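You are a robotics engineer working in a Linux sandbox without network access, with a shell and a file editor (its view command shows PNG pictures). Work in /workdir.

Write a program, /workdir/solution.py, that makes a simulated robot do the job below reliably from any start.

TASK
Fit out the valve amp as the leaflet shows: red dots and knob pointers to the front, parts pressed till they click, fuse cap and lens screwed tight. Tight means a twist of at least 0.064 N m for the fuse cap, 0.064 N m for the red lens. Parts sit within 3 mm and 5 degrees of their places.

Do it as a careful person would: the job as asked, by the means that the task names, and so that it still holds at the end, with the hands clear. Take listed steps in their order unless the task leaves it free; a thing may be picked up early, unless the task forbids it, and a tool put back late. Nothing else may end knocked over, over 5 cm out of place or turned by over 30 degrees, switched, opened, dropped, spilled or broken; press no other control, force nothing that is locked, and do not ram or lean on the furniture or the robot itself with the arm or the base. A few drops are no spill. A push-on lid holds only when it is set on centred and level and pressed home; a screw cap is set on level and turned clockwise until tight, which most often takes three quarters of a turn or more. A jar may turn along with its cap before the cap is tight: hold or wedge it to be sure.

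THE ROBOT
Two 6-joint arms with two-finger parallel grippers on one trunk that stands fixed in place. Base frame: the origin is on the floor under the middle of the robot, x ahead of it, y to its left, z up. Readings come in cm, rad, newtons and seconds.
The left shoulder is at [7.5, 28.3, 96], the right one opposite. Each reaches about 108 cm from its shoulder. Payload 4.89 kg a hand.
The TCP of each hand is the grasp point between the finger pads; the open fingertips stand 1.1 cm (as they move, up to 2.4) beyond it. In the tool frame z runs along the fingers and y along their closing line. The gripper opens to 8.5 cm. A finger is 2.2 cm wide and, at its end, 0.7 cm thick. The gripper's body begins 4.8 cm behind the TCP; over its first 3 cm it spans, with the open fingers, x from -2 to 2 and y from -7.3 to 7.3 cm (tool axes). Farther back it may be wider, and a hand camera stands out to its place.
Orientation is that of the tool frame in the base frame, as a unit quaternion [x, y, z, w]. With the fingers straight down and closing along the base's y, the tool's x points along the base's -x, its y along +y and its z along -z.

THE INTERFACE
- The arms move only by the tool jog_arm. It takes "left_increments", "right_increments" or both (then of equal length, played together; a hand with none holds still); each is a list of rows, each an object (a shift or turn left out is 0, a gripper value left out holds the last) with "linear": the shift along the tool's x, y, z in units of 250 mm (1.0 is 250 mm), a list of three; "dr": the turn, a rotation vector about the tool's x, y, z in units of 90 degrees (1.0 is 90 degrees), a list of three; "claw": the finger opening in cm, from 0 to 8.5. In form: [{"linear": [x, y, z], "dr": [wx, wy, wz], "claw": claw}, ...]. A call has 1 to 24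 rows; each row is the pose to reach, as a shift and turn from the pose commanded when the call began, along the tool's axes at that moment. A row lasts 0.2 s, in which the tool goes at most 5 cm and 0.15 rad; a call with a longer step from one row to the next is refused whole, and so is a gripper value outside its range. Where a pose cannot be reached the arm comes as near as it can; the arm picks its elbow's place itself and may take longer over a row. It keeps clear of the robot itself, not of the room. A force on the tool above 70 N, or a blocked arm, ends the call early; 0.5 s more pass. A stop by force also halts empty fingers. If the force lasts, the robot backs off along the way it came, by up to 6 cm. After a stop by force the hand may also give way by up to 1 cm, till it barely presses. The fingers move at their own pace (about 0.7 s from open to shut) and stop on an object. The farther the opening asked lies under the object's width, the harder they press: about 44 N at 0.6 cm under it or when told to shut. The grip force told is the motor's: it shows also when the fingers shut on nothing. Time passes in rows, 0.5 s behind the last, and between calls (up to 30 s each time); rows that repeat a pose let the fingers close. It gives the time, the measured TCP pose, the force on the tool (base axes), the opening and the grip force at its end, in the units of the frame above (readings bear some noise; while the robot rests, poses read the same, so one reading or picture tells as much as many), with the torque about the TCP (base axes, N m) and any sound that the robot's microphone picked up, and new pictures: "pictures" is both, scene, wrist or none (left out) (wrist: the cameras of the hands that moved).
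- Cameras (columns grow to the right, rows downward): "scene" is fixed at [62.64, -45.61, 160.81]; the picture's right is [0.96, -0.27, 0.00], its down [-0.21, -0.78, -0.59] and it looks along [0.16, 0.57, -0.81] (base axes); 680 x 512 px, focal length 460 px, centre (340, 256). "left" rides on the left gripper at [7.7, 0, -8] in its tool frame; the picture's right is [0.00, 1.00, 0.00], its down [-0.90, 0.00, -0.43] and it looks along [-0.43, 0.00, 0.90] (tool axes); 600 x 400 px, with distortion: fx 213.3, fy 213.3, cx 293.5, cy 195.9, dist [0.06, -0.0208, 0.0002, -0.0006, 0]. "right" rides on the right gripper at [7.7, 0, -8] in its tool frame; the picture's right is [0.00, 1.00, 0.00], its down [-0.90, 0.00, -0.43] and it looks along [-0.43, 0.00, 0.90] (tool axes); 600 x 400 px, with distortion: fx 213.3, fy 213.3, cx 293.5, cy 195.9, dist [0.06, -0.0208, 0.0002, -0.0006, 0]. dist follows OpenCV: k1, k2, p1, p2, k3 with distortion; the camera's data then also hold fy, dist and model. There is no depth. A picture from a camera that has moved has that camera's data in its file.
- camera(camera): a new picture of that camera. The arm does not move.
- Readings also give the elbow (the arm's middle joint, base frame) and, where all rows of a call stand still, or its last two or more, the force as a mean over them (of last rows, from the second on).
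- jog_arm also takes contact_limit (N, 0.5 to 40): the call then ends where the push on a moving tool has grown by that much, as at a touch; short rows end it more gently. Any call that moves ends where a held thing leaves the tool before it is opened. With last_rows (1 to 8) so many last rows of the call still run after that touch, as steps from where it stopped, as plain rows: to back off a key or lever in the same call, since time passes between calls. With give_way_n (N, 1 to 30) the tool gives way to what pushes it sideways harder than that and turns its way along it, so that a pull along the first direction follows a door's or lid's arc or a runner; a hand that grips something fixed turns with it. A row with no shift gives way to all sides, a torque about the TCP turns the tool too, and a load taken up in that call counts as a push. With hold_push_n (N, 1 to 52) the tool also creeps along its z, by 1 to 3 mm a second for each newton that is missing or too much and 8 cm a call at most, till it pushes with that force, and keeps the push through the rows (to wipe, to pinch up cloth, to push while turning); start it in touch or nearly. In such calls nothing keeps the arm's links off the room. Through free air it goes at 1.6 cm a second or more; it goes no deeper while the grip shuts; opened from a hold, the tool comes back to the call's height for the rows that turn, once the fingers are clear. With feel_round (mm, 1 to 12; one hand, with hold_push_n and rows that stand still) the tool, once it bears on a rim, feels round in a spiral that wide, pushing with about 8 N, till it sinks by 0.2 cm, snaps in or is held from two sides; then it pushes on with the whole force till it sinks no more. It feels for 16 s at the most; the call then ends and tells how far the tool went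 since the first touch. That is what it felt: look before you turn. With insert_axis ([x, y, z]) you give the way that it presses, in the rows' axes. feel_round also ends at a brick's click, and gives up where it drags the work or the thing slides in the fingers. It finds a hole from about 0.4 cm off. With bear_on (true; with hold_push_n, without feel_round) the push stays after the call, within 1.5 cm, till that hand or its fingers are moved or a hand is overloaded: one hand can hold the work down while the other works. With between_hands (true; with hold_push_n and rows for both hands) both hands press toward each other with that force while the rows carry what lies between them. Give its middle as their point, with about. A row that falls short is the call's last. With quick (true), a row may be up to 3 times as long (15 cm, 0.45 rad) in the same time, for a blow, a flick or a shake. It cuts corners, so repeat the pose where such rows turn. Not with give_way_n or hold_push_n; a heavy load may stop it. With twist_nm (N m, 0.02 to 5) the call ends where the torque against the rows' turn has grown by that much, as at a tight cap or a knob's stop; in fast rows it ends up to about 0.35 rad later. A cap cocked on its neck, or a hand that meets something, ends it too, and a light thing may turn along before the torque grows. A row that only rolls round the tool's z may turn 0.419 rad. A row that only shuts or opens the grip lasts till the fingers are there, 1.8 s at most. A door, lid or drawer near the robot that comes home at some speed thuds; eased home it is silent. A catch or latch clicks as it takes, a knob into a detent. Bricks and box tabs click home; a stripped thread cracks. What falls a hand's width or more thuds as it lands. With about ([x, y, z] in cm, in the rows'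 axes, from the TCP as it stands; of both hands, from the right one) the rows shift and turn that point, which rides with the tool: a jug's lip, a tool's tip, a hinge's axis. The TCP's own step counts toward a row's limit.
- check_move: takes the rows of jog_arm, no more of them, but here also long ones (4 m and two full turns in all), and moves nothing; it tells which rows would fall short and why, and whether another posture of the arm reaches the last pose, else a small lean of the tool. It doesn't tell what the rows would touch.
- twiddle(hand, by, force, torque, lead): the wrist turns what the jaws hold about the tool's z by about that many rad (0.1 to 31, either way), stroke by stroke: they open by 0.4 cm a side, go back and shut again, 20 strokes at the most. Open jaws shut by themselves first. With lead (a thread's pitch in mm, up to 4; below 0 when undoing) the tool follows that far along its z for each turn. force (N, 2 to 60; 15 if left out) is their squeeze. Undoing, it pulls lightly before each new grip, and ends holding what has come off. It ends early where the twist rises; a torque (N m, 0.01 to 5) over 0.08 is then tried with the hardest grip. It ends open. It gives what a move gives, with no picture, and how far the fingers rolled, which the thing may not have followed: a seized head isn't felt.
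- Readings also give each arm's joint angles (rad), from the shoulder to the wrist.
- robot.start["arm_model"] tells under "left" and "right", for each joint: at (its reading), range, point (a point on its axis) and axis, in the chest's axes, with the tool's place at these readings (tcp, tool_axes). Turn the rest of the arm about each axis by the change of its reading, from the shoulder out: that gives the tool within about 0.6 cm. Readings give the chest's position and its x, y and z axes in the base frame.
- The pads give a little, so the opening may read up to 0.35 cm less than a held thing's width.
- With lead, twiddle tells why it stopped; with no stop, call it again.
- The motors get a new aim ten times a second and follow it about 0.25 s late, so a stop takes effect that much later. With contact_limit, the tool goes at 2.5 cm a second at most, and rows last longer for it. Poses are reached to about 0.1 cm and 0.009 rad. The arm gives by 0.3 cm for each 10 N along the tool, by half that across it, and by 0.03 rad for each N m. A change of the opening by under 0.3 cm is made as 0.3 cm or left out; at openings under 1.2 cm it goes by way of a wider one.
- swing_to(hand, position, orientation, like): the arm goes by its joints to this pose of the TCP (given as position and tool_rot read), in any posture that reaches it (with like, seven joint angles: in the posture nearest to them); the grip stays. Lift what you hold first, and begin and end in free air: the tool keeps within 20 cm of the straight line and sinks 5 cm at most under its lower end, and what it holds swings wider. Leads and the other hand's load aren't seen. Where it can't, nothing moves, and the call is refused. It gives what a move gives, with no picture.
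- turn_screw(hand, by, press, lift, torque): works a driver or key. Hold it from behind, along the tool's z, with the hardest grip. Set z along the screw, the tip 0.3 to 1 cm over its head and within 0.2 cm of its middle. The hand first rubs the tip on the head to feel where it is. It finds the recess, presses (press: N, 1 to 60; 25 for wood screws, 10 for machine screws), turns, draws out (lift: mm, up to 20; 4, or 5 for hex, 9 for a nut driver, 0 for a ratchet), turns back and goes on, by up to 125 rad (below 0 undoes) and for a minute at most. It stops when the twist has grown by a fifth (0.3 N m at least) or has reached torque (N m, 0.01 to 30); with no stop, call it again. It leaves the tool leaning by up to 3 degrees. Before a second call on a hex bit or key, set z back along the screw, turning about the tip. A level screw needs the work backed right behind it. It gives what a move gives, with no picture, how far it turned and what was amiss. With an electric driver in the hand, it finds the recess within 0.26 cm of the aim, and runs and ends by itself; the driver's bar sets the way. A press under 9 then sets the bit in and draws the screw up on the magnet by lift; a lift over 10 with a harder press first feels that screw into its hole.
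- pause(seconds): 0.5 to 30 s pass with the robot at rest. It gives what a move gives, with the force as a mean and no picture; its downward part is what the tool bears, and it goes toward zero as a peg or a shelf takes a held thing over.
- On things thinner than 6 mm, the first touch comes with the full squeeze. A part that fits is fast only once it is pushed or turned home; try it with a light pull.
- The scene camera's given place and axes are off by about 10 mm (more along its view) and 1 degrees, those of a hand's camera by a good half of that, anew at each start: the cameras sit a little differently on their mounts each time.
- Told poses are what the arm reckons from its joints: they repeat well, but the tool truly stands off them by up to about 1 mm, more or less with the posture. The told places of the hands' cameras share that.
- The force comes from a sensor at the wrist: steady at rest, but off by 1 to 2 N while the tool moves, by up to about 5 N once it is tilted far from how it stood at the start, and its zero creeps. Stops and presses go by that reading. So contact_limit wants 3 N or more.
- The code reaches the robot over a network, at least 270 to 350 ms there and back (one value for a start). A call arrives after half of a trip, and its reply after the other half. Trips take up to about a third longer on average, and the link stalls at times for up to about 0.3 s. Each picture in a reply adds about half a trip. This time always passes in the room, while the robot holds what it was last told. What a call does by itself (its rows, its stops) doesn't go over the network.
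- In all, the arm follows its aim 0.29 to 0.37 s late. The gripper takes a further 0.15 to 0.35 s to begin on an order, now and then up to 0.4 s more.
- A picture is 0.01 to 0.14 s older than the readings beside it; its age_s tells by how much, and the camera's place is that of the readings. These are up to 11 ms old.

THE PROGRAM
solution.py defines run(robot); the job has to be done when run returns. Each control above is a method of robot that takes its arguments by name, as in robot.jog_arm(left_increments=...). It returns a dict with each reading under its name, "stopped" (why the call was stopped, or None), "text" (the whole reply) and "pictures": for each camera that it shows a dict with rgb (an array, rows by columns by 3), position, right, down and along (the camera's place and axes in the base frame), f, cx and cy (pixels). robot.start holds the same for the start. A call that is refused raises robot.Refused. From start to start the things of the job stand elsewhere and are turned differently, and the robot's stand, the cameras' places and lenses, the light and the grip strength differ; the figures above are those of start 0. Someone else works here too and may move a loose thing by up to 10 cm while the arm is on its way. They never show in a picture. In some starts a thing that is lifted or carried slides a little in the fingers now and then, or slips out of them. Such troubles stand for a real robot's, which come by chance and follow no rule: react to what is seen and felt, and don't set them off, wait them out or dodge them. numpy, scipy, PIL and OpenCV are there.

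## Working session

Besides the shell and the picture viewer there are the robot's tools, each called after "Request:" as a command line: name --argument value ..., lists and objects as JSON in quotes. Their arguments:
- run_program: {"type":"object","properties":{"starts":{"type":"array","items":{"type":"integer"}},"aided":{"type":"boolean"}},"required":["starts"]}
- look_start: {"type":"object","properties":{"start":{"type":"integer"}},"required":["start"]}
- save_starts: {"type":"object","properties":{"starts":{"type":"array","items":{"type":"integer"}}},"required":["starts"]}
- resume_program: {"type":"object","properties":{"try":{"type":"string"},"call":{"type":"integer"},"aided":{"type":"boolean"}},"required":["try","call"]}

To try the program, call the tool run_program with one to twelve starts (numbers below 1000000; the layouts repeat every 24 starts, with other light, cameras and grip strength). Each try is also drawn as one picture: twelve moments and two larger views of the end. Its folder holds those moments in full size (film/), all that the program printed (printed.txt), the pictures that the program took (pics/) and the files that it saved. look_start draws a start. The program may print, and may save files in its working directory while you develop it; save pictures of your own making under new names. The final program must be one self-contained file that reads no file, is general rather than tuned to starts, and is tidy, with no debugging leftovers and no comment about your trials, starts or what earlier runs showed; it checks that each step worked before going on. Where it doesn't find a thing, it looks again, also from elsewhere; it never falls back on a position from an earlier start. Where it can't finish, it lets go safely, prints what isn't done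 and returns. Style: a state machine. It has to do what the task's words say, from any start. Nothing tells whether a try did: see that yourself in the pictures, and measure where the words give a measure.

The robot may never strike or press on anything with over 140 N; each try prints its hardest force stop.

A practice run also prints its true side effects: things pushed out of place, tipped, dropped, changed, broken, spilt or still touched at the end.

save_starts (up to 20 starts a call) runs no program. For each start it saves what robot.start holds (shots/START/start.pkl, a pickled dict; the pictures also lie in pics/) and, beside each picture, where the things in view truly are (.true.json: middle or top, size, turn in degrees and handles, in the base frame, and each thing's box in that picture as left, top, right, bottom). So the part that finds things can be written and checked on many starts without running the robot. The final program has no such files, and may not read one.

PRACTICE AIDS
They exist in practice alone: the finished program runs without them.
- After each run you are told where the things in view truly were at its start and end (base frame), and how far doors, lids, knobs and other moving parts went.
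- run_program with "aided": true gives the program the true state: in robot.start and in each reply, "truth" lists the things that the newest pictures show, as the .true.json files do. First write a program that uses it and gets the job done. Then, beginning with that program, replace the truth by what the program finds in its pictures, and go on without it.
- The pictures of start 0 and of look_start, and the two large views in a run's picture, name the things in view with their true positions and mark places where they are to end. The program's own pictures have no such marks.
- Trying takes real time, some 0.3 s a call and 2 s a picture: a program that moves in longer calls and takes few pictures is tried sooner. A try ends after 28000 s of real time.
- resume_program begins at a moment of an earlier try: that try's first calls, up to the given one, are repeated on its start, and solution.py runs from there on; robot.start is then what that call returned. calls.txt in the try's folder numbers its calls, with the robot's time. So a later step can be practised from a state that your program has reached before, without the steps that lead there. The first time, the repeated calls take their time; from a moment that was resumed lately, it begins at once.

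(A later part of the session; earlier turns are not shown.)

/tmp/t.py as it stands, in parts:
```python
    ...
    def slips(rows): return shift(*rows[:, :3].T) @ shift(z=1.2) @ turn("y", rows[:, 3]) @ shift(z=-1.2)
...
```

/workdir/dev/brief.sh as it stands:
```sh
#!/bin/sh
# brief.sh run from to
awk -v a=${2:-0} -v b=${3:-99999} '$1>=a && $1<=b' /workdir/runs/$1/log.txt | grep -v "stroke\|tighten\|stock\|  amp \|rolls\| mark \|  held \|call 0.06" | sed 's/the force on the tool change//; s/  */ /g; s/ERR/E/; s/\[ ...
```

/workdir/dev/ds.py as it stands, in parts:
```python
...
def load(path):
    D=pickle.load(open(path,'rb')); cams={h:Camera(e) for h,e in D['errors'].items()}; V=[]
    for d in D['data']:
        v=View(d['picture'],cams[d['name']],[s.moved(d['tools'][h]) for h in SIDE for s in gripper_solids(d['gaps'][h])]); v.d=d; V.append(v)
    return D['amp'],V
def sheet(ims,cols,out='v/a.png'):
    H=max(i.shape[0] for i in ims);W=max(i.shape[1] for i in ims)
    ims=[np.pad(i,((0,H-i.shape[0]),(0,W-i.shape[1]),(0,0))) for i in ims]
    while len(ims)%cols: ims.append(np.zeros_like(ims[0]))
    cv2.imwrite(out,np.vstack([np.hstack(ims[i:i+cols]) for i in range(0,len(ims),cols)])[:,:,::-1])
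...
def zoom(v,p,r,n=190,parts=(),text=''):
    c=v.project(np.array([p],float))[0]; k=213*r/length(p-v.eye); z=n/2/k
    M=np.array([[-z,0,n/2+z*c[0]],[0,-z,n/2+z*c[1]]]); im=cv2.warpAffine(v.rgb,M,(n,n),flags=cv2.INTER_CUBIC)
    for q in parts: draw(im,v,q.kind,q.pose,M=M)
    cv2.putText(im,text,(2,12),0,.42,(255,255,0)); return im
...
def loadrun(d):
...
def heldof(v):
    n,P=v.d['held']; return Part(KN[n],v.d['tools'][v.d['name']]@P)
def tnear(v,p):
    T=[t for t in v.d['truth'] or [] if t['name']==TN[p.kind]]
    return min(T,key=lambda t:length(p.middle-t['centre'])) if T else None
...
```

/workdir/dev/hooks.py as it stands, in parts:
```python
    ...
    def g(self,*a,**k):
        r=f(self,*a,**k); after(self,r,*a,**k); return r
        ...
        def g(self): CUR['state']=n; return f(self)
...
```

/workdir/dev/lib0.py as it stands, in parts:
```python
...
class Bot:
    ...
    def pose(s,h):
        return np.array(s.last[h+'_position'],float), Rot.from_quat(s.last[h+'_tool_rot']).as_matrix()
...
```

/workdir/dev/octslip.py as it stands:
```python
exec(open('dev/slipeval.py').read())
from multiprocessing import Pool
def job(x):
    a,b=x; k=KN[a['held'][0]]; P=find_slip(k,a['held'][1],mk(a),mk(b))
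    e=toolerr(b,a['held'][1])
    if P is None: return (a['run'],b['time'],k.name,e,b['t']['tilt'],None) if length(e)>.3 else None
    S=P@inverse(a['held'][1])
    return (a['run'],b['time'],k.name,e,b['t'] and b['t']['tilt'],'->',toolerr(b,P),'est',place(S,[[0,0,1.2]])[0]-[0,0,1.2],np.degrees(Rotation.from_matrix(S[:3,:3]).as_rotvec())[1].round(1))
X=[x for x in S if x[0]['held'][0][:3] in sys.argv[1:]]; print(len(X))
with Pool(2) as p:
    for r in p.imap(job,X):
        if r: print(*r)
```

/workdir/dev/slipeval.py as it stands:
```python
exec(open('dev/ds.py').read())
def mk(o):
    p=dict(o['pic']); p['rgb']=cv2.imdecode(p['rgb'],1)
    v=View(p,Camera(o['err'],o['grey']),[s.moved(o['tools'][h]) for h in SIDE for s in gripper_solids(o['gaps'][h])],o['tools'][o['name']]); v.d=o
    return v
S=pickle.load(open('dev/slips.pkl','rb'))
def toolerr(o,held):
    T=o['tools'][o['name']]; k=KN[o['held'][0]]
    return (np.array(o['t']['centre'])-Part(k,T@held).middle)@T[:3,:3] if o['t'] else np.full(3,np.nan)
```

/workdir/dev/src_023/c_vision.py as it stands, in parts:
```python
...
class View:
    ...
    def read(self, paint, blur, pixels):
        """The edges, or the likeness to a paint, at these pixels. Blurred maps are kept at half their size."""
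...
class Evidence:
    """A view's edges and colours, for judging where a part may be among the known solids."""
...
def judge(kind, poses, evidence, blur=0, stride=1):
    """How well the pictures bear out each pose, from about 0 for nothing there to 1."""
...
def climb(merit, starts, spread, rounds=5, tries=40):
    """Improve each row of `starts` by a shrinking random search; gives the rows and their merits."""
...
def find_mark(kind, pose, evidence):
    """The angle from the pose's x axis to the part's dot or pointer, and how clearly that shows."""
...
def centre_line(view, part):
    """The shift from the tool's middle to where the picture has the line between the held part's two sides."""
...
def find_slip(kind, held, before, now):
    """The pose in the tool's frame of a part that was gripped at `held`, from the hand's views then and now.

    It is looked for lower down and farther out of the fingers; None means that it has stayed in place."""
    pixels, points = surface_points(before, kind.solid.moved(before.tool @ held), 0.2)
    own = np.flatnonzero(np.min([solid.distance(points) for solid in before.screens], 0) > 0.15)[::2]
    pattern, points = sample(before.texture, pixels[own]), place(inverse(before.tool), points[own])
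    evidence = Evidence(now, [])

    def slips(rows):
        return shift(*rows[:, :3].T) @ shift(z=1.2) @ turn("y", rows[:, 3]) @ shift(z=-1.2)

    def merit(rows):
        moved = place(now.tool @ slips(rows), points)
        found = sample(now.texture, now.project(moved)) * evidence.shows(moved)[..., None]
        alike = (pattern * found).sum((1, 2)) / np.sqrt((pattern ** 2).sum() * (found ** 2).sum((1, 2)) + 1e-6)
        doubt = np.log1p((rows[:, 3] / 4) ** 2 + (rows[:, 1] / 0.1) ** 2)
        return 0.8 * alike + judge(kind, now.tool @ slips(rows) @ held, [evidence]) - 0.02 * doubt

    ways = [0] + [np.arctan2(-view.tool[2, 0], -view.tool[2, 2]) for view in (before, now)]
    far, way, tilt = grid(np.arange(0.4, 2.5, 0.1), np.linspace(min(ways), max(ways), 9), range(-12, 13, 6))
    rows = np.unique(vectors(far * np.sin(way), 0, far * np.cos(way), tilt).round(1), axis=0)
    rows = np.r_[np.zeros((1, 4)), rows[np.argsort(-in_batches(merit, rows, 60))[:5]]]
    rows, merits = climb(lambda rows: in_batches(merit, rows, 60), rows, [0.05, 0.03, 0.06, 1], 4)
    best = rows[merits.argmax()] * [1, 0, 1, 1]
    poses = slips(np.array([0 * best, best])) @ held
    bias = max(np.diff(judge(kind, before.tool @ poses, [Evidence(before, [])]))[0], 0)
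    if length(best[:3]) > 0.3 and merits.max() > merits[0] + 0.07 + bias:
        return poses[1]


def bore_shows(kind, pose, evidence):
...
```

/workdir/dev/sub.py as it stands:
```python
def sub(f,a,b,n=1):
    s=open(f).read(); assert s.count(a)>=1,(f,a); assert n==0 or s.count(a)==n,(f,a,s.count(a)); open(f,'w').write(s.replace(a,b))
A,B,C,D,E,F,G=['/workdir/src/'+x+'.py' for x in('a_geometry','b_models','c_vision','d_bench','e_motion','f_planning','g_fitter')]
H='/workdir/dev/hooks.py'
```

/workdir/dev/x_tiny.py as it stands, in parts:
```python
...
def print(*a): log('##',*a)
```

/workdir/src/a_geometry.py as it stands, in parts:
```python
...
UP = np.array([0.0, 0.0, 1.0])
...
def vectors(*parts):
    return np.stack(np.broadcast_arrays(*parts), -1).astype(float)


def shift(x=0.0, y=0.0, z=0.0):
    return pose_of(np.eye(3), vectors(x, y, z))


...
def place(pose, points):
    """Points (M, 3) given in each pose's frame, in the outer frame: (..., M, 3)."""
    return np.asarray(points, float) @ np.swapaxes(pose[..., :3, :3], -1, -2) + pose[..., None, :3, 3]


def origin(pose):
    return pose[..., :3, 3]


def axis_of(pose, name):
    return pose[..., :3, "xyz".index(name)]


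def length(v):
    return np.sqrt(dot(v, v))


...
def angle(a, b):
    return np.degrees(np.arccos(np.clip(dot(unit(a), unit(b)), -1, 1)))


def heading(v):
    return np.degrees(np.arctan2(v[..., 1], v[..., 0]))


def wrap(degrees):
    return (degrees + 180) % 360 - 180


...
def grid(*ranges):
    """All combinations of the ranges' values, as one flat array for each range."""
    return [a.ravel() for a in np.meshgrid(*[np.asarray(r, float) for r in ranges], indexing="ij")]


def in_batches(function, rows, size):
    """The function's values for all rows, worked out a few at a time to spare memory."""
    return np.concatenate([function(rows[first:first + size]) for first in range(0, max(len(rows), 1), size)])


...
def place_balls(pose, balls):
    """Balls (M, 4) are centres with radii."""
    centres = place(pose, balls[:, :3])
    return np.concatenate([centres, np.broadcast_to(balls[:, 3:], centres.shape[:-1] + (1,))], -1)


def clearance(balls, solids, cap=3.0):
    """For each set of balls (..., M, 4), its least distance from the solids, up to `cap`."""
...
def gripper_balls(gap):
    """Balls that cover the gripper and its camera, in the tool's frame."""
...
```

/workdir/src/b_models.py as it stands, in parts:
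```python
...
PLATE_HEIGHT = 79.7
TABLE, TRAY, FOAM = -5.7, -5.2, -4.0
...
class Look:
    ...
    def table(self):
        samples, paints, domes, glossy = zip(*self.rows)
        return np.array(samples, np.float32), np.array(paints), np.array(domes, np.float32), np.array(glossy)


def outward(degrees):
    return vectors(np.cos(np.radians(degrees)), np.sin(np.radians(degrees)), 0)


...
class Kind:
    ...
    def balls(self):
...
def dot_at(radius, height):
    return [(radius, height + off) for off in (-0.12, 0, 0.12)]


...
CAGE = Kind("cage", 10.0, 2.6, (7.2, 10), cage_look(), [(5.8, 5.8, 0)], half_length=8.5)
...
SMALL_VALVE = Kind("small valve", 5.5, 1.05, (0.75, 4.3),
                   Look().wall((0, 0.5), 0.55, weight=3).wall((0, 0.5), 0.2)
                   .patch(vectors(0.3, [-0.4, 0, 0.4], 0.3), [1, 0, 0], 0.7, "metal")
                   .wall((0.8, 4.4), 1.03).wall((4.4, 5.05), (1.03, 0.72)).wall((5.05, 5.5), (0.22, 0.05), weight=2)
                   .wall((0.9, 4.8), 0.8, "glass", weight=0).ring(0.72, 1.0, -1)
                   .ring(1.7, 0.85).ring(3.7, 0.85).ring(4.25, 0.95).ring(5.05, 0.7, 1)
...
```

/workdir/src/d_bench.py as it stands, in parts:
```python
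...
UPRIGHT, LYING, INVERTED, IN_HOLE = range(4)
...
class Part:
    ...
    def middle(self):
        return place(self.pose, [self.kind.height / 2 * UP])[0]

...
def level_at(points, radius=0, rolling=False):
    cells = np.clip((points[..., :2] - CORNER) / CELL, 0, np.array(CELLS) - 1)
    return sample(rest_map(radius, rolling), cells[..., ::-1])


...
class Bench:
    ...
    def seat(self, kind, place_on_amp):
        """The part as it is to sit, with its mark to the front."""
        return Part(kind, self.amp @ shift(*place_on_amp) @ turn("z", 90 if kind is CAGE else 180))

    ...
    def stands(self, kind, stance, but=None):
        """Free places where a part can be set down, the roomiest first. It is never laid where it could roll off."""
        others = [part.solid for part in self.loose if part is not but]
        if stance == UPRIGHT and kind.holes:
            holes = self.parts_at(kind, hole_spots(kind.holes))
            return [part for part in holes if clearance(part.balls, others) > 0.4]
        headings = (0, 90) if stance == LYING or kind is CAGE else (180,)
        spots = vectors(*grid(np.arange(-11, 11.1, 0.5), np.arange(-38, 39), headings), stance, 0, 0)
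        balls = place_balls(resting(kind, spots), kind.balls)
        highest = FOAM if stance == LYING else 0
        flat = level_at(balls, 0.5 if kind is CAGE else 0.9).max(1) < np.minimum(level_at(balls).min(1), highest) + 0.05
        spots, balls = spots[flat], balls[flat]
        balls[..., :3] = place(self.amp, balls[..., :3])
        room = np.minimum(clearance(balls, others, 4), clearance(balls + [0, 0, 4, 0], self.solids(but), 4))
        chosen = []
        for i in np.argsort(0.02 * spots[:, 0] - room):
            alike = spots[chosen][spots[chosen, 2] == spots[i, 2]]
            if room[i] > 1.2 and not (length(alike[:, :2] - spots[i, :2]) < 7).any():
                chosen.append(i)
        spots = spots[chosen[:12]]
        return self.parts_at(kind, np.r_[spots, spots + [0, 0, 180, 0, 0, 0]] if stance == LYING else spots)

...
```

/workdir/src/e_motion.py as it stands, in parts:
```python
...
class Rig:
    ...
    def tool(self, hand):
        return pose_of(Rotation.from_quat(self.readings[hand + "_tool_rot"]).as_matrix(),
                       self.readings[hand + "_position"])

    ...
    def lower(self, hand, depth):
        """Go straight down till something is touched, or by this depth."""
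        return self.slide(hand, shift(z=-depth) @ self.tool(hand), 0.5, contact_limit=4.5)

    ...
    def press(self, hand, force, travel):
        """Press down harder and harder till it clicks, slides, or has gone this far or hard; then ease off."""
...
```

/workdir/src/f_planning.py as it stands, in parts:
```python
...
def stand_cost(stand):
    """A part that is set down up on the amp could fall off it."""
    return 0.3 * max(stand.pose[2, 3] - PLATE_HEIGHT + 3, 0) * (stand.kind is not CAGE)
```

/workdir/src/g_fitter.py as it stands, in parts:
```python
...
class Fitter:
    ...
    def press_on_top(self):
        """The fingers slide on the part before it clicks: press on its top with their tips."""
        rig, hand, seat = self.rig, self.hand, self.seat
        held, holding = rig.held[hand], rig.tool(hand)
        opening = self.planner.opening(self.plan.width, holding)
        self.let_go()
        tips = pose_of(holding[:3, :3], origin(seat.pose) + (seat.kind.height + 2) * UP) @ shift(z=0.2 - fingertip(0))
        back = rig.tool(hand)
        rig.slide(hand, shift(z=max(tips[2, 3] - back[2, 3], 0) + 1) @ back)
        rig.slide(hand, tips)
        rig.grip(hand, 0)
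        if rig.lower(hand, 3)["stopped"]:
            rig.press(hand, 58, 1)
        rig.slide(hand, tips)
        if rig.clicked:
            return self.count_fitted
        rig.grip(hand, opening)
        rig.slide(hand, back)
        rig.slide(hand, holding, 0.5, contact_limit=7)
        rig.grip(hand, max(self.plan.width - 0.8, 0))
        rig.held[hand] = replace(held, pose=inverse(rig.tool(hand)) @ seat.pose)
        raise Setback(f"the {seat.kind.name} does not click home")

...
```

```bash
cd /workdir && python - <<'EOF'
exec(open('dev/sub.py').read())
sub(C,'''    It is looked for lower down and farther out of the fingers; None means that it has stayed in place."""''',
'''    It is looked for tipped, lower down and farther out of the fingers; None means that it has stayed in place."""''')
sub(C,'''> 0.15)[::2]
''','''> 0.15)
    own = own[::max(len(own) // 3000, 2)]
''')
sub(C,'''    far, way, tilt = grid(np.arange(0.4, 2.5, 0.1), np.linspace(min(ways), max(ways), 9), range(-12, 13, 6))
    rows = np.unique(vectors(far * np.sin(way), 0, far * np.cos(way), tilt).round(1), axis=0)
    rows = np.r_[np.zeros((1, 4)), rows[np.argsort(-in_batches(merit, rows, 60))[:5]]]
    rows, merits = climb(lambda rows: in_batches(merit, rows, 60), rows, [0.05, 0.03, 0.06, 1], 4)
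''','''    starts = [np.zeros(4)]
    for least in np.arange(0, 2.1, 0.5):
        tilts = np.arange(-18, 19, 6 if least else 1.5)
        far, way, tilt = grid(least + np.arange(5) / 10, np.linspace(min(ways), max(ways), 9), tilts)
        rows = np.unique(vectors(far * np.sin(way), 0, far * np.cos(way), tilt).round(1), axis=0)
        starts.append(rows[in_batches(merit, rows, 60).argmax()])
    rows, merits = climb(lambda rows: in_batches(merit, rows, 60), starts, [0.05, 0.03, 0.06, 1], 4)
''')
sub(C,'''    if length(best[:3]) > 0.3 and merits.max() > merits[0] + 0.07 + bias:
''','''    moved = length(np.subtract(*place(poses, kind.balls[:, :3]))).mean()
    if moved > (0.15 if kind is CAGE else 0.3) and merits.max() > merits[0] + 0.07 + bias:
''')
sub(D,'''        highest = FOAM if stance == LYING else 0
        flat = level_at(balls, 0.5 if kind is CAGE else 0.9).max(1) < np.minimum(level_at(balls).min(1), highest) + 0.05
''','''        ground = np.min([level_at(balls[..., :3] + 0.6 * out).min(1) for out in outward([0, 90, 180, 270])], 0)
        ground = np.minimum(ground, FOAM if stance == LYING else 0)
        flat = level_at(balls, 0.5 if kind is CAGE else 0.9).max(1) < ground + 0.05
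''')
sub(F,'''    """A part that is set down up on the amp could fall off it."""
    return 0.3 * max(stand.pose[2, 3] - PLATE_HEIGHT + 3, 0) * (stand.kind is not CAGE)
''','''    """A part that is stood up on the amp could fall off it, and one at the tray's front could fall off the table."""
    if stand.kind is CAGE or stand.stance != UPRIGHT:
        return 0
    return 5 * (level_at(stand.spot) > FOAM + 1) + 0.3 * max(stand.kind.height - 9 - stand.spot[0], 0)
''')
sub(G,'''        if rig.lower(hand, 3)["stopped"]:
            rig.press(hand, 58, 1)
''','''        touched = rig.lower(hand, 3)["stopped"]
        if touched and clearance(place_balls(rig.tool(hand), gripper_balls(0)), [seat.solid]) < seat.kind.lead_in:
            rig.press(hand, 58, 1)
''')
EOF
export OMP_NUM_THREADS=1; time python dev/octslip.py cag cap sma kno len pow rec; python dev/plantest.py 0 1 2 3 4 5 6 7 8 9 10 11 | sed 's/kno [lr][0-9]*\(([0-9]*)\)\? *|\?//g; s/[0-9]*MB>[0-9]*MB//'
```

```text
588
022_start1 1194.6 small valve [0.96 0.01 1.13] 91 None
022_start1 1400.8 small valve [-0.9  -0.05 -0.61] 3 -> [-0.59 -0.05 -2.48] est [-0.33 -0.    1.87] 1.5
022_start5 460.1 capacitor [-0.82 -0.01  0.63] 1 -> [ 0.07 -0.01 -0.14] est [-0.92 -0.    0.78] 0.9
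022_start5 495.6 capacitor [-0.8   0.01  0.65] 0 -> [ 0.07  0.01 -0.06] est [-0.97 -0.    0.78] 3.7
022_start5 499.9 capacitor [-0.78 -0.    0.61] 4 -> [ 0.09 -0.   -0.07] est [-0.92 -0.    0.7 ] 1.8
022_start5 536.7 capacitor [-0.85  0.03  0.52] 1 -> [ 0.17  0.03 -0.43] est [-1.29 -0.    1.16] 10.6
022_start5 541.4 capacitor [-0.89  0.02  0.51] 5 -> [-0.16  0.02 -0.05] est [-0.98 -0.    0.76] 10.3
022_start6 562.5 capacitor [ 0.11  0.11 -1.02] 17 None
022_start6 570.1 capacitor [ 0.14 -0.06 -1.05] 16 -> [ 0.15 -0.06 -1.51] est [0.06 0.   0.46] -17.9
022_start7 2160.7 knob [-0.24 -0.15 -0.15] 0 None
023_start11 651.7 capacitor [-0.21  0.01  0.35] 2 -> [ 0.08  0.01 -0.28] est [-0.28  0.    0.62] -1.0
023_start20 676.1 capacitor [-0.09 -0.02  0.23] 2 -> [ 0.05 -0.02 -0.19] est [-0.1  -0.    0.39] -1.3
029_start121 375.1 cage [nan nan nan] None -> [nan nan nan] est [0.05 0.   0.21] -6.1
029_start121 509.2 cage [nan nan nan] None -> [nan nan nan] est [0.15 0.   0.39] -0.1
029_start121 516.5 cage [nan nan nan] None -> [nan nan nan] est [0.15 0.   0.44] -0.2
029_start121 523.1 cage [nan nan nan] None -> [nan nan nan] est [0.14 0.   0.25] -1.4
start25 57s  cag l15 | cap l90(13)>L2,35>l45>H0,25>l0 | cap l60(12)>H0,32>l0 | sma l53(11)>H-8,28>l0 | shi r38(9) | shi r90(16)>L-10,-34>l38 | shi RESCUEr90>L-10,-34>l38 |  
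_start7 73s  cag r15 | cap l45(11)>H0,25>l0 | cap l45(12)>H0,32>l0 | sma RESCUEFAIL | shi r60(12)>U-0,23>l0 | shi r90(15)>L-10,-34>r38 | shi r90(14)>L9,-34>r30
_start8 57s  cag l15 | cap l53(11)>H0,25>l0 | cap l45(10)>H0,25>l0 | shi r38(9) | shi l105(15)>L-8,33>l38 | shi r105(15)>L9,-34>r38 |   
start10 55s  cag l15 | cap l60(13)>H0,25>l0 | shi r30(8) | shi r38(9) | shi r90(15)>L-10,-34>r38
start12 55s  cag l15 | cap l60(13)>H0,25>l0 | shi l60(13)>U-0,23>l0 | shi r30(9) | shi r90(15)>L-10,-34>r38
start13 51s  cag l30 | cap l60(12)>H0,32>l0 | cap l60(13)>H0,32>l0 | shi r38(10) | shi r90(15)>L9,-34>r38 | shi RESCUEr90>L-10,-34>r45 | 
start14 52s  cag l30 | cap l90(14)>L-0,24>l53>H0,32>l0 | cap l90(16)>L6,24>l53>H0,32>l0 | shi r30(9) | shi r90(14)>L9,-34>r38 | shi RESCUEr90>L-10,-34>r30 | 
start40 53s  cap r45(11)>H0,25>r0 | cap r90(14)>L8,-35>r45>H0,25>r0 | shi r30(8) | shi r90(13)>L1,24>r38 | shi r60(11)>U6,33>r0 | fus r15
start41 35s  pow l15 | rec l15 | cag l30 | cap l45(11)>H0,25>l0 | cap l45(11)>H0,32>l0 | shi r38(7) | shi r60(17)>U-8,23>l0 | shi RESCUEr90>L-10,-34>l38 |    
start18 45s  cag l15 | cap l60(11)>H0,32>l0 | cap l45(12)>H0,32>l0 | shi r30(8) | shi r60(13)>U-0,22>l0 | shi RESCUEr90>L-10,-34>r45
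start20 63s  cag l15 | cap l45(10)>H0,32>l0 | cap l60(13)>H0,25>l0 | shi l60(13)>U-0,33>l0 | shi r90(15)>L-10,-34>r38 | shi r105(15)>L-8,24>l45
start22 65s  cag l15 | cap l53(13)>H0,25>l0 | cap l90(14)>L2,35>l45>H0,32>l0 | shi l60(12)>U-0,24>l0 | shi r45(10) | shi r90(14)>L9,-34>r38 | fus r90(20)>L-10,-27>l53>U-1,24>l0
real	2m23.888s
user	4m29.167s
sys	0m14.850s
```

```bash
cd /workdir && python - <<'EOF'
exec(open('dev/sub.py').read())
sub(C,'''    best = rows[merits.argmax()] * [1, 0, 1, 1]
    poses = slips(np.array([0 * best, best])) @ held
    bias = max(np.diff(judge(kind, before.tool @ poses, [Evidence(before, [])]))[0], 0)
    moved = length(np.subtract(*place(poses, kind.balls[:, :3]))).mean()
    if moved > (0.15 if kind is CAGE else 0.3) and merits.max() > merits[0] + 0.07 + bias:
        return poses[1]
''','''    best = rows[merits.argmax()] * [1, 0, 1, 1]
    poses = slips(np.array([0 * best, best])) @ held
    bias = max(np.diff(judge(kind, before.tool @ poses, [Evidence(before, [])]))[0], 0)
    moved = length(np.subtract(*place(poses, kind.balls[:, :3]))).mean()
    if (kind is CAGE and moved > 0.18) or (moved > 0.3 and merits.max() > merits[0] + 0.07 + bias):
        return poses[1]
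''')
EOF
export OMP_NUM_THREADS=1; python dev/octslip.py cag; W=120 dev/brief.sh 022_start1 1150 1420 | head -30
```

```text
40
022_start1 397.7 cage [nan nan nan] None -> [nan nan nan] est [0.   0.   0.07] -1.7
029_start121 375.1 cage [nan nan nan] None -> [nan nan nan] est [0.05 0.   0.22] -6.1
029_start121 495.6 cage [nan nan nan] None -> [nan nan nan] est [0.14 0.   0.24] -1.0
029_start121 509.2 cage [nan nan nan] None -> [nan nan nan] est [0.15 0.   0.36] -0.4
029_start121 516.5 cage [nan nan nan] None -> [nan nan nan] est [0.13 0.   0.48] 0.2
029_start121 523.1 cage [nan nan nan] None -> [nan nan nan] est [0.13 0.   0.44] -0.1
1169 plan 6.2 left tilt0 lean0 tip1.9 w 2.1 -> [-8. 28.5 180. 3. 0. 0. ]
1202 call 4.5 F [-0.5 -0.6 1.3] M0.000 gap 1.72 over0.03 
1215 exam l 2 small valve [-8.9 28. 29.3 1. -0.1 -2.2] m0.46 E[0. -0.09 -0.06] tilt90
1215 plan 13.2 left tilt53 lean35 tip3.1 w 2.1 -> [-8. 28.5 180. 3. 0. 0. ]
1248 call 4.5 F [-0.5 -1.9 1.7] M0.020 gap 2.0 over0.48 
1262 exam l 2 small valve [-6.3 28.2 52. 1. 0.1 -2.5] m0.34 E[-1.23 0.03 0.36] tilt115
1262 plan 12.8 left tilt53 lean39 tip2.2 w 2.1 -> [-8. 34.5 180. 3. 0. 0. ]
1274 call 7 F [-0.8 -0.4 2. ] M0.050 gap 3.95 
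1276 ## pick: touched something at the small valve
1309 exam l 6 small valve [-5.3 28.1 -3.8 1. -0.1 -0.2] m0.36 E[-0.14 0.04 -0. ] tilt116
1309 plan 16.1 left tilt90 lean11 tip1.8 w 2.1 -> [-9.5 34. 270. 1. 0. 0. ]
1335 call 4.5 F [-0.9 -0.7 1.6] M0.000 gap 2.0 over0.36 
1370 exam l 6 small valve [-9.5 35. 273. 1. 0.1 -2.1] m0.33 E[0.06 1.04 0.13] tilt90
1370 plan 12.4 left tilt45 lean45 tip2.1 w 2.1 -> [-8. 22.5 180. 3. 0. 0. ]
1408 call 4.5 F [0.6 -1.3 0.8] M0.020 gap 2.03 over-0.72 
1408 FELT 0 E[0.01 0.12 -0.35] tilt3 yaw18.0
```

```bash
cd /workdir && grep -A200 "exam . . small" runs/029_start121/log.txt | awk '$1>700 && $1<1400' | grep -v "press\|stock" | sed 's/the force on the tool change//; s/  */ /g' | grep -B100 -m3 "small valve fitted" | grep -A100 -m1 "small valve" | cut -c1-90; echo; grep -B7 "small valve fitted" runs/029_start136/log.txt | grep "mark\|plan" | cut -c1-70; cat dev/yaws.py
```

```text
1100 exam l 2 small valve [ -7.9 22.5 180. 3. 0. 0. ] m0.39 
1100 mark 2 
1100 plan 1.4 left tilt0 lean0 tip1.9 w 2.1 -> None
1118 held mark [1.57 0.61] 
1123 call 4.5 F [0.8 0.3 0.6] M-0.020 gap 2.04 over0.10 
1124 held mark [0.13 0.61] 
1139 ## small valve fitted
1149 exam l 2 small valve [ -7.9 34.5 180. 3. -0. 0. ] m0.35 
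1149 mark 2 
1149 plan 1.4 left tilt0 lean0 tip1.9 w 2.1 -> None
1171 held mark [1.44 0.67] 
1179 call 4.5 F [ 0.5 -0.2 1.5] M0.000 gap 2.04 over0.01 
1180 held mark [0.29 0.66] 
1194 ## small valve fitted
1208 exam l 3 small valve [-12. 27.4 195.5 1. 0. -0.1] m0.33 
1208 plan 12.1 left tilt53 lean39 tip3.4 w 2.1 -> [ -8. 28.5 180. 3. 0. 0. ]
1241 held 
1248 call 4.5 F [ 2.7 -0.4 -3.1] M0.220 gap 2.04 over0.75 
1256 hemmed -3@0.89 2@0.91 3@0.92 -2@0.73 False
1274 call 8 4 F [14.5 -2.1 5.6] M0.180 gap 2.04 over0.21 None : [-0.18, 0.14, -0.09]
1296 exam l 2 small valve [ -8. 28.6 180. 3. -0. 0. ] m0.39 
1319 mark 6 
1319 plan 2.2 left tilt0 lean0 tip1.9 w 2.1 -> None
1344 held mark [0.76 0.54] 
1348 call 4.5 F [-0.3 0.1 0.7] M-0.010 gap 2.0 over0.05 
1350 held mark [1.85 0.58] 
1353 held mark [0.19 0.61] 
1368 ## small valve fitted

 806   held mark [-0.18  0.31] 
 827   mark 2 
 827   plan 1.3 right tilt0 lean0 tip1.9 w 2.1 -> None
 847   held mark [3.8  0.64] 
 855   held mark [0.63 0.63] 
 877   mark 2 
 877   plan 1.4 right tilt0 lean0 tip1.9 w 2.1 -> None
 898   held mark [-4.16  0.71] 
 907   held mark [0.88 0.74] 
 910   held mark [-0.03  0.71] 
import glob,re,sys,numpy as np,collections
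R=collections.defaultdict(list)
for f in sorted(sum([glob.glob(f'runs/{p}_start*/log.txt') for p in sys.argv[1:]],[])):
    rest=None;held=[];tilt=None
    for l in open(f):
        m=re.search(r' mark (\d) .*yaw(-?[\d.]+)',l)
        if m: rest=float(m[2]);n=int(m[1]);held=[]
        m=re.search(r'plan \S+ (\w+) tilt(\d+)',l)
        if m: hand,tilt=m[1][0],int(m[2]); held=[]
        m=re.search(r'held mark \[ *(\S+) +(\S+) *\].*yaw(-?[\d.]+)',l)
        if m: held.append((float(m[1]),float(m[2].strip(']')),float(m[3])))
        m=re.search(r'## (.*) fitted',l)
        if m and held: R[m[1]].append((f.split('/')[1][2:],hand,tilt,n,rest,held)); held=[]
for k,v in R.items():
    rest=np.array([x[4] for x in v]); pre=np.array([x[5][0][2]-x[5][0][0] for x in v]); h1=np.array([x[5][0][2] for x in v]); h2=np.array([x[5][-1][2] for x in v])
    s=lambda a:'%.1f±%.1f(max %.1f)'%(a.mean(),a.std(),abs(a).max())
    print(k,len(v),'rest',s(rest),'pre',s(pre),'first',s(h1),'last',s(h2),'mix',s((pre+h1+h2)/3))
    for x,p in zip(v,pre):
        if abs(x[5][-1][2])>2.4 or abs(p)>4: print('   ',*x[:5],'pre%.1f'%p,x[5])
```

```bash
cd /workdir && python dev/yaws.py 022 023 | cut -c1-170; cat > /tmp/t.py <<'EOF'
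exec(open('dev/ds.py').read())
ims=[]
for d,ts in (('029_start121',(1124,1344,1350,1353)),('029_start136',(855,910))):
    D,V=loadrun(d)
    for t in ts:
        v=min([v for v in V if v.d['held']],key=lambda v:abs(v.d['time']-t)); p=heldof(v); c=centre_line(v,p)
        print(d,t,c@v.tool[:3,:3],find_mark(p.kind,shift(*c)@p.pose,[Evidence(v,[])]),find_mark(p.kind,p.pose,[Evidence(v,[])]),(p.middle-origin(v.tool))@v.tool[:3,:3], heading(axis_of(p.pose,'x')),heading(axis_of(v.tool,'x')))
        ims.append(zoom(v,p.middle+[0,0,.5],2.6,330,[],str(t)))
sheet(ims,3)
EOF
python /tmp/t.py
```

```text
power valve 40 rest 0.4±0.5(max 2.1) pre 0.8±1.8(max 8.1) first -0.1±0.7(max 1.4) last -0.0±0.7(max 1.4) mix 0.2±0.7(max 2.7)
    2_start1 l 0 2 0.9 pre6.1 [(-6.52, 0.42, -0.4), (0.7, 0.43, 0.8)]
    2_start3 l 0 2 1.1 pre8.1 [(-9.18, 0.43, -1.1), (0.61, 0.45, -0.2)]
    3_start20 l 0 2 0.1 pre6.6 [(-5.94, 0.27, 0.7), (-0.11, 0.32, 0.9)]
rectifier 20 rest 0.2±0.7(max 1.6) pre 0.4±1.3(max 3.0) first 0.1±1.4(max 3.9) last 0.1±1.7(max 4.6) mix 0.2±1.2(max 3.2)
    2_start21 l 0 2 0.9 pre1.1 [(2.76, 0.47, 3.9), (0.46, 0.35, 4.6)]
    2_start5 l 0 2 -1.1 pre-1.8 [(-1.03, 0.54, -2.8), (-1.04, 0.46, -3.9)]
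    3_start9 l 0 3 1.6 pre1.0 [(1.66, 0.33, 2.7), (0.42, 0.26, 2.7)]
capacitor 38 rest 1.0±1.8(max 5.9) pre 0.9±2.8(max 8.0) first -0.2±1.1(max 2.5) last -0.1±1.2(max 2.5) mix 0.2±1.2(max 2.5)
    2_start17 l 0 5 2.4 pre6.2 [(-5.62, 0.5, 0.6), (-0.4, 0.46, 0.8)]
    2_start2 l 0 5 3.3 pre8.0 [(-8.42, 0.64, -0.4), (-0.92, 0.31, 0.5), (-1.41, 0.26, -0.6), (0.27, 0.32, -0.7)]
    2_start5 l 0 5 5.9 pre5.9 [(-8.09, 0.47, -2.2), (-0.54, 0.49, -2.4)]
    2_start6 l 0 5 4.8 pre5.2 [(-5.06, 0.66, 0.1), (-0.52, 0.72, -0.5)]
    3_start11 l 0 2 -0.6 pre-0.8 [(-1.7, 0.87, -2.5), (0.24, 0.7, -2.5)]
    3_start15 l 0 2 -0.4 pre-6.3 [(6.66, 0.48, 0.4), (0.91, 0.47, 0.8)]
    3_start20 l 0 5 -1.3 pre-5.8 [(5.32, 0.52, -0.5), (0.85, 0.49, 0.8)]
small valve 57 rest -0.6±2.0(max 6.6) pre -1.3±4.1(max 18.0) first 0.1±1.2(max 3.3) last 0.0±1.5(max 4.5) mix -0.4±1.8(max 8.0)
    2_start1 l 0 2 4.2 pre4.8 [(-2.77, 0.62, 2.0), (0.29, 0.65, 2.3)]
    2_start1 l 0 2 -6.6 pre-5.9 [(7.53, 0.66, 1.6), (-0.76, 0.63, 0.2)]
    2_start14 l 0 2 -6.5 pre-8.1 [(8.14, 1.02, 0.0), (-0.19, 0.78, 0.3)]
    2_start2 l 0 2 -6.4 pre-10.0 [(8.72, 0.7, -1.3), (0.27, 0.85, -0.6)]
    2_start21 l 0 2 -1.5 pre-9.1 [(10.63, 0.7, 1.5), (-0.12, 0.66, 0.8)]
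    2_start21 l 0 2 -1.6 pre-1.8 [(5.09, 0.98, 3.3), (-0.28, 0.89, 2.9)]
    2_start5 l 0 2 0.9 pre9.9 [(-10.76, 0.75, -0.9), (-1.07, 0.73, -1.3), (-0.62, 0.71, -2.5)]
    2_start5 l 0 2 -2.8 pre-4.0 [(2.13, 0.94, -1.9), (-0.66, 0.84, -2.5)]
    3_start10 l 0 2 -0.9 pre-9.3 [(7.61, 0.47, -1.7), (-0.37, 0.54, -2.2)]
    3_start15 l 0 2 -1.0 pre-11.0 [(12.54, 0.62, 1.5), (-0.61, 0.67, 0.2)]
    3_start19 l 0 2 -2.2 pre-18.0 [(16.49, 0.68, -1.5), (-2.54, 0.57, -3.8), (-0.17, 0.62, -4.5)]
    3_start4 l 0 2 -0.5 pre-0.6 [(-1.15, 1.12, -1.7), (-0.73, 1.06, -3.0)]
    3_start9 l 0 2 -0.4 pre-0.2 [(1.75, 0.67, 1.5), (0.83, 0.66, 2.9)]
knob 72 rest -0.1±2.0(max 7.0) pre 0.5±2.4(max 9.2) first -0.5±1.3(max 3.9) last -0.3±1.3(max 4.7) mix -0.1±1.4(max 5.0)
    2_start2 r 0 2 -5.2 pre-4.4 [(4.68, 0.4, 0.3), (-2.68, 0.39, -0.6), (-0.0, 0.4, -0.4)]
    2_start5 l 0 2 0.5 pre0.9 [(-4.24, 0.37, -3.3), (0.73, 0.44, -3.2)]
    2_start7 r 0 3 2.7 pre3.1 [(-7.04, 0.16, -3.9), (-0.03, 0.19, -4.7)]
    3_start11 l 0 2 1.5 pre4.5 [(-6.37, 0.47, -1.9), (-1.75, 0.53, -1.5)]
    3_start13 r 0 2 -3.7 pre-5.8 [(3.78, 0.42, -2.0), (1.56, 0.44, -1.3)]
    3_start20 r 0 2 2.3 pre4.2 [(-3.67, 0.41, 0.5), (-2.38, 0.41, 0.8)]
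    3_start20 r 0 3 7.0 pre9.2 [(-6.25, 0.38, 3.0), (-2.59, 0.41, 2.9)]
    3_start9 l 0 7 -3.4 pre-5.2 [(3.7, 0.24, -1.5), (1.97, 0.25, -1.0)]
029_start121 1124 [-0.    0.03  0.  ] (np.float64(0.05798276710730626), np.float64(0.5975745486273835)) (np.float64(-1.5638345536352372), np.float64(0.6018302077712643)) [ 0.   -0.    1.55] 179.8515618705345 178.2811409984788
029_start121 1344 [-0.    0.04 -0.  ] (np.float64(0.695961809763634), np.float64(0.5144298564741623)) (np.float64(-1.6333155765633467), np.float64(0.5181983088263069)) [0.   0.   1.55] -179.82580318665404 -164.82592187831145
029_start121 1350 [0.   0.03 0.  ] (np.float64(1.7148455174275028), np.float64(0.5454475878398863)) (np.float64(0.15771689030540406), np.float64(0.5494442273788759)) [-0.    0.    1.55] -179.9946098962902 -165.75007843014768
029_start121 1353 [0.   0.02 0.  ] (np.float64(-0.30836208390145814), np.float64(0.569696536719935)) (np.float64(-1.4142950242218266), np.float64(0.5734626241821524)) [-0.    0.    1.55] 179.89490555954495 -167.71212049568828Traceback (most recent call last):
  File "/tmp/t.py", line 4, in <module>
    D,V=loadrun(d)
        ~~~~~~~^^^
  File "<string>", line 66, in loadrun
FileNotFoundError: [Errno 2] No such file or directory: '/workdir/runs/029_start136/shots.pkl'
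```

View /workdir/v/a.png

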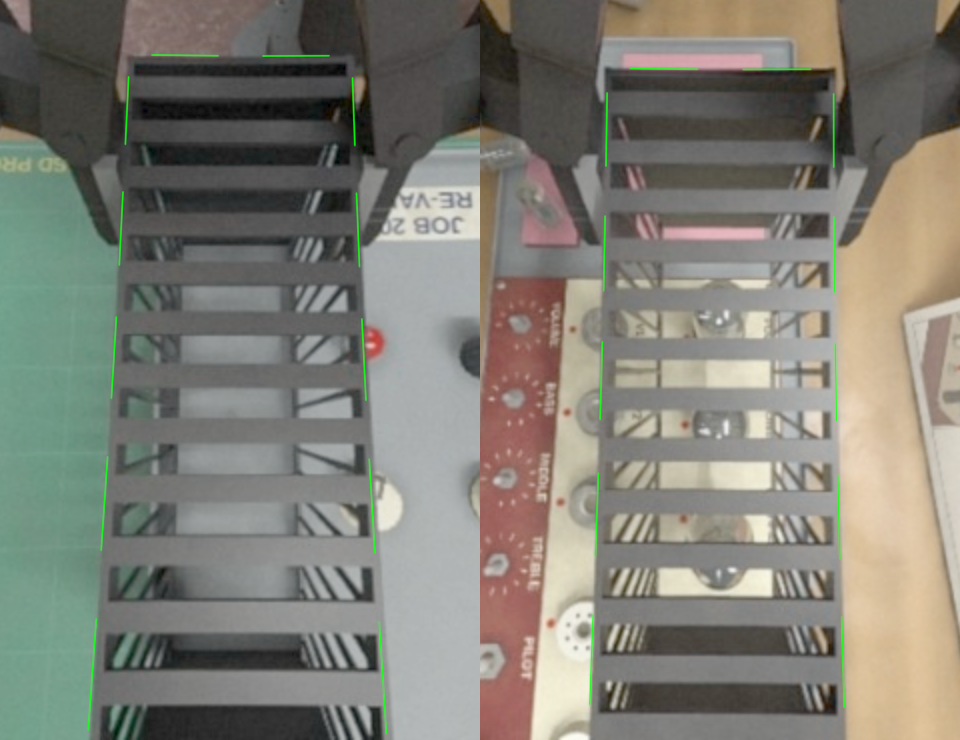

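```bash
cd /workdir && cat > dev/marks2.py <<'EOF'
exec(open('dev/ds.py').read())
import os
from multiprocessing import Pool
def job(d):
    D,V=loadrun(d); out=[]; n=0
    for v in V:
        x=v.d
        if x['state']=='lift' and x['held']: n+=1; g=x['held'][1]
        if not x['held'] or x['state'] not in('line_up','press_home'): continue
        p=heldof(v); t=tnear(v,p)
        if not p.kind.mark or not t or t['tilt']>6 or length(p.middle-t['centre'])>.4 or min(length(place(x['amp'],p.kind.seats)[:,:2]-p.middle[:2]))>.6: continue
        c=centre_line(v,p); E=[Evidence(v,[])]; h=heading(axis_of(p.pose,'x')); hg=heading(axis_of(v.tool@g,'x'))
        a0,cl=find_mark(p.kind,p.pose,E); a1,_=find_mark(p.kind,shift(*c)@p.pose,E); a2,_=find_mark(p.kind,shift(*.05*axis_of(v.tool,'y'))@p.pose,E)
        out.append(dict(run=d,hand=x['name'],n=n,kind=p.kind.name,state=x['state'],raw=wrap(h+a0-hg),cen=wrap(h+a1-hg),slope=(a2-a0)/.05,c=c@axis_of(v.tool,'y'),true=wrap(t['yaw']-90-hg),cl=cl,turn=wrap(hg-heading(axis_of(v.tool,'x'))),lean=angle(axis_of(v.tool,'z'),-UP),time=x['time'],crop=zoom(v,place(p.pose,[[0,0,p.kind.mark[1][1]]])[0],2.4,200)))
    return out
with Pool(2) as p: R=sum(p.map(job,[d[5:] for d in sorted(glob.glob('runs/02[0-8]_start*')) if os.path.exists(d+'/shots.pkl')]),[])
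pickle.dump(R,open('dev/marks2.pkl','wb')); print(len(R))
EOF
export OMP_NUM_THREADS=1; time python dev/marks2.py; cat > /tmp/t.py <<'EOF'
import pickle,numpy as np,collections
R=pickle.load(open('dev/marks2.pkl','rb')); s=lambda a:'%.1f±%.2f(%.1f)'%(np.mean(a),np.std(a),np.abs(a).max())
for k in ('power valve','rectifier','capacitor','small valve','knob'):
    G=collections.defaultdict(list)
    for r in R:
        if r['kind']==k: G[r['run'],r['n']].append(r)
    G=[g for g in G.values() if len(g)>1 and g[0]['state']=='line_up']
    e=lambda r,f='cen':r[f]-r['true']
    def prev(r,w):
        C=[x['c'] for x in R if x['run']==r['run'] and x['hand']==r['hand'] and x['state']=='line_up' and x['time']<=r['time']]
        return r['raw']+r['slope']*((1-w)*np.median(C)+w*r['c'])-r['true']
    print(k,len(G),'air raw',s([e(g[0],'raw') for g in G]),'air',s([e(g[0]) for g in G]),'seat',s([e(g[-1]) for g in G]),'air->end',s([g[0]['cen']-g[-1]['true'] for g in G]),'mean',s([(g[0]['cen']+np.mean([x['cen'] for x in g[1:]]))/2-g[-1]['true'] for g in G]),'| med',s([prev(g[0],0) for g in G]),s([prev(g[0],.5) for g in G]),'turned',s([g[-1]['true']-g[0]['true'] for g in G]))
    X=np.array([[1,r['turn']/15,r['true'],r['c']*r['slope']] for g in G for r in g]); y=np.array([e(r) for g in G for r in g]); w=np.linalg.lstsq(X,y,rcond=None)[0]; print('    reg',w.round(2),s(y),s(y-X@w))
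EOF
python /tmp/t.py
```

```text
647
power valve 40 air raw -0.5±1.09(3.3) air -0.2±0.82(1.8) seat -0.1±0.81(1.7) air->end -0.3±0.89(2.0) mean -0.2±0.82(1.8) | med -0.1±0.88(2.0) -0.1±0.84(1.8) turned 0.1±0.36(0.7)
    reg [ -0.31 -64.28  -0.12   0.27] -0.2±0.82(1.8) -0.0±0.75(2.3)
rectifier 18 air raw 0.1±1.17(2.8) air -0.3±1.84(4.0) seat -0.2±1.77(3.2) air->end -0.3±1.90(3.8) mean -0.2±1.81(3.4) | med 0.2±1.42(3.4) -0.1±1.57(3.4) turned -0.0±0.40(1.0)
    reg [ 0.09 31.94  0.13  0.78] -0.2±1.81(4.0) -0.0±1.07(2.6)
capacitor 35 air raw -0.6±1.13(2.6) air -0.3±1.20(2.6) seat -0.2±1.26(2.5) air->end -0.3±1.26(2.9) mean -0.2±1.24(2.7) | med -0.3±1.08(2.4) -0.3±1.08(2.4) turned 0.0±0.42(0.9)
    reg [-0.35  0.9  -0.05  0.58] -0.2±1.21(2.6) -0.0±0.85(2.1)
small valve 59 air raw -1.2±1.57(4.6) air -0.1±1.11(2.5) seat -0.2±1.36(4.2) air->end -0.1±1.08(2.5) mean -0.2±1.19(2.9) | med -0.5±1.56(3.9) -0.3±1.28(2.9) turned 0.0±0.41(0.8)
    reg [-0.34 -2.13 -0.11  0.33] -0.2±1.32(4.2) 0.0±0.95(2.4)
knob 78 air raw -1.4±1.64(4.9) air -0.6±1.26(4.5) seat -0.6±1.27(5.1) air->end -0.4±1.36(5.0) mean -0.5±1.29(5.1) | med -0.4±1.41(5.0) -0.5±1.27(4.7) turned -0.2±0.43(1.1)
    reg [-0.46  0.48  0.01  0.27] -0.5±1.27(5.1) -0.0±1.11(4.2)
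real	0m28.318s
user	0m51.078s
sys	0m2.313s
```

```bash
cd /workdir && cat > dev/marks3.py <<'EOF'
exec(open('dev/ds.py').read())
import os
from multiprocessing import Pool
OPT=[(r,h) for r in (1.05,.98,.92,.86) for h in (2.55,2.7,2.85,3.0)]
def job(d):
    D,V=loadrun(d); out=[]
    for v in V:
        x=v.d
        if not x['held'] or x['state'] not in('line_up','press_home') or x['held'][0]!='small valve': continue
        p=heldof(v); t=tnear(v,p)
        if d=='029_start121' and 1351<x['time']<1356: t=dict(tilt=0,centre=p.middle,yaw=-94)
        if not t or t['tilt']>6 or length(p.middle-t['centre'])>.4 or min(length(place(x['amp'],p.kind.seats)[:,:2]-p.middle[:2]))>.6: continue
        c=centre_line(v,p); E=[Evidence(v,[])]; h=heading(axis_of(p.pose,'x')); row=[]
        for o in OPT:
            SMALL_VALVE.mark=dot_at(*o); a,cl=find_mark(p.kind,shift(*c)@p.pose,E); row.append((wrap(h+a-t['yaw']+90),cl))
        off=wrap(t['yaw']-90-heading(axis_of(v.tool,'x')))
        out.append((off,row,zoom(v,place(p.pose,[[0,0,2.85]])[0],2.2,250,[],'%.0f'%off) if abs(off)>9 and x['state']=='press_home' else None))
    return out
with Pool(2) as p: R=sum(p.map(job,[d[5:] for d in sorted(glob.glob('runs/02[0-8]_start*'))+['runs/029_start121'] if os.path.exists(d+'/shots.pkl')]),[])
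off=np.array([r[0] for r in R]); E=np.array([r[1] for r in R])
for i,o in enumerate(OPT): e=E[:,i,0]; print(o,'%.2f±%.2f max%.1f slope%.3f cl%.2f'%(e.mean(),e.std(),abs(e).max(),np.polyfit(off,e,1)[0],E[:,i,1].mean()))
sheet([r[2] for r in R if r[2] is not None][::-1][::2][:8],4)
EOF
export OMP_NUM_THREADS=1; python dev/marks3.py
```

```text
(1.05, 2.55) -0.15±1.85 max6.0 slope-0.100 cl0.58
(1.05, 2.7) -0.04±1.49 max4.3 slope-0.107 cl0.75
(1.05, 2.85) -0.06±1.33 max4.2 slope-0.124 cl0.76
(1.05, 3.0) -0.20±1.35 max4.7 slope-0.144 cl0.60
(0.98, 2.55) 0.01±1.88 max5.4 slope-0.013 cl0.70
(0.98, 2.7) 0.03±1.52 max4.4 slope-0.043 cl0.77
(0.98, 2.85) -0.08±1.38 max3.5 slope-0.072 cl0.66
(0.98, 3.0) -0.32±1.59 max8.9 slope-0.101 cl0.44
(0.92, 2.55) 0.10±2.02 max5.8 slope0.051 cl0.75
(0.92, 2.7) 0.03±1.65 max4.6 slope0.008 cl0.72
(0.92, 2.85) -0.15±1.55 max4.1 slope-0.027 cl0.54
(0.92, 3.0) -0.67±2.50 max15.7 slope-0.053 cl0.31
(0.86, 2.55) 0.15±2.22 max6.1 slope0.112 cl0.74
(0.86, 2.7) 0.00±1.86 max5.0 slope0.061 cl0.62
(0.86, 2.85) -0.24±2.00 max9.7 slope0.024 cl0.40
(0.86, 3.0) -1.74±5.39 max27.0 slope-0.058 cl0.20
```

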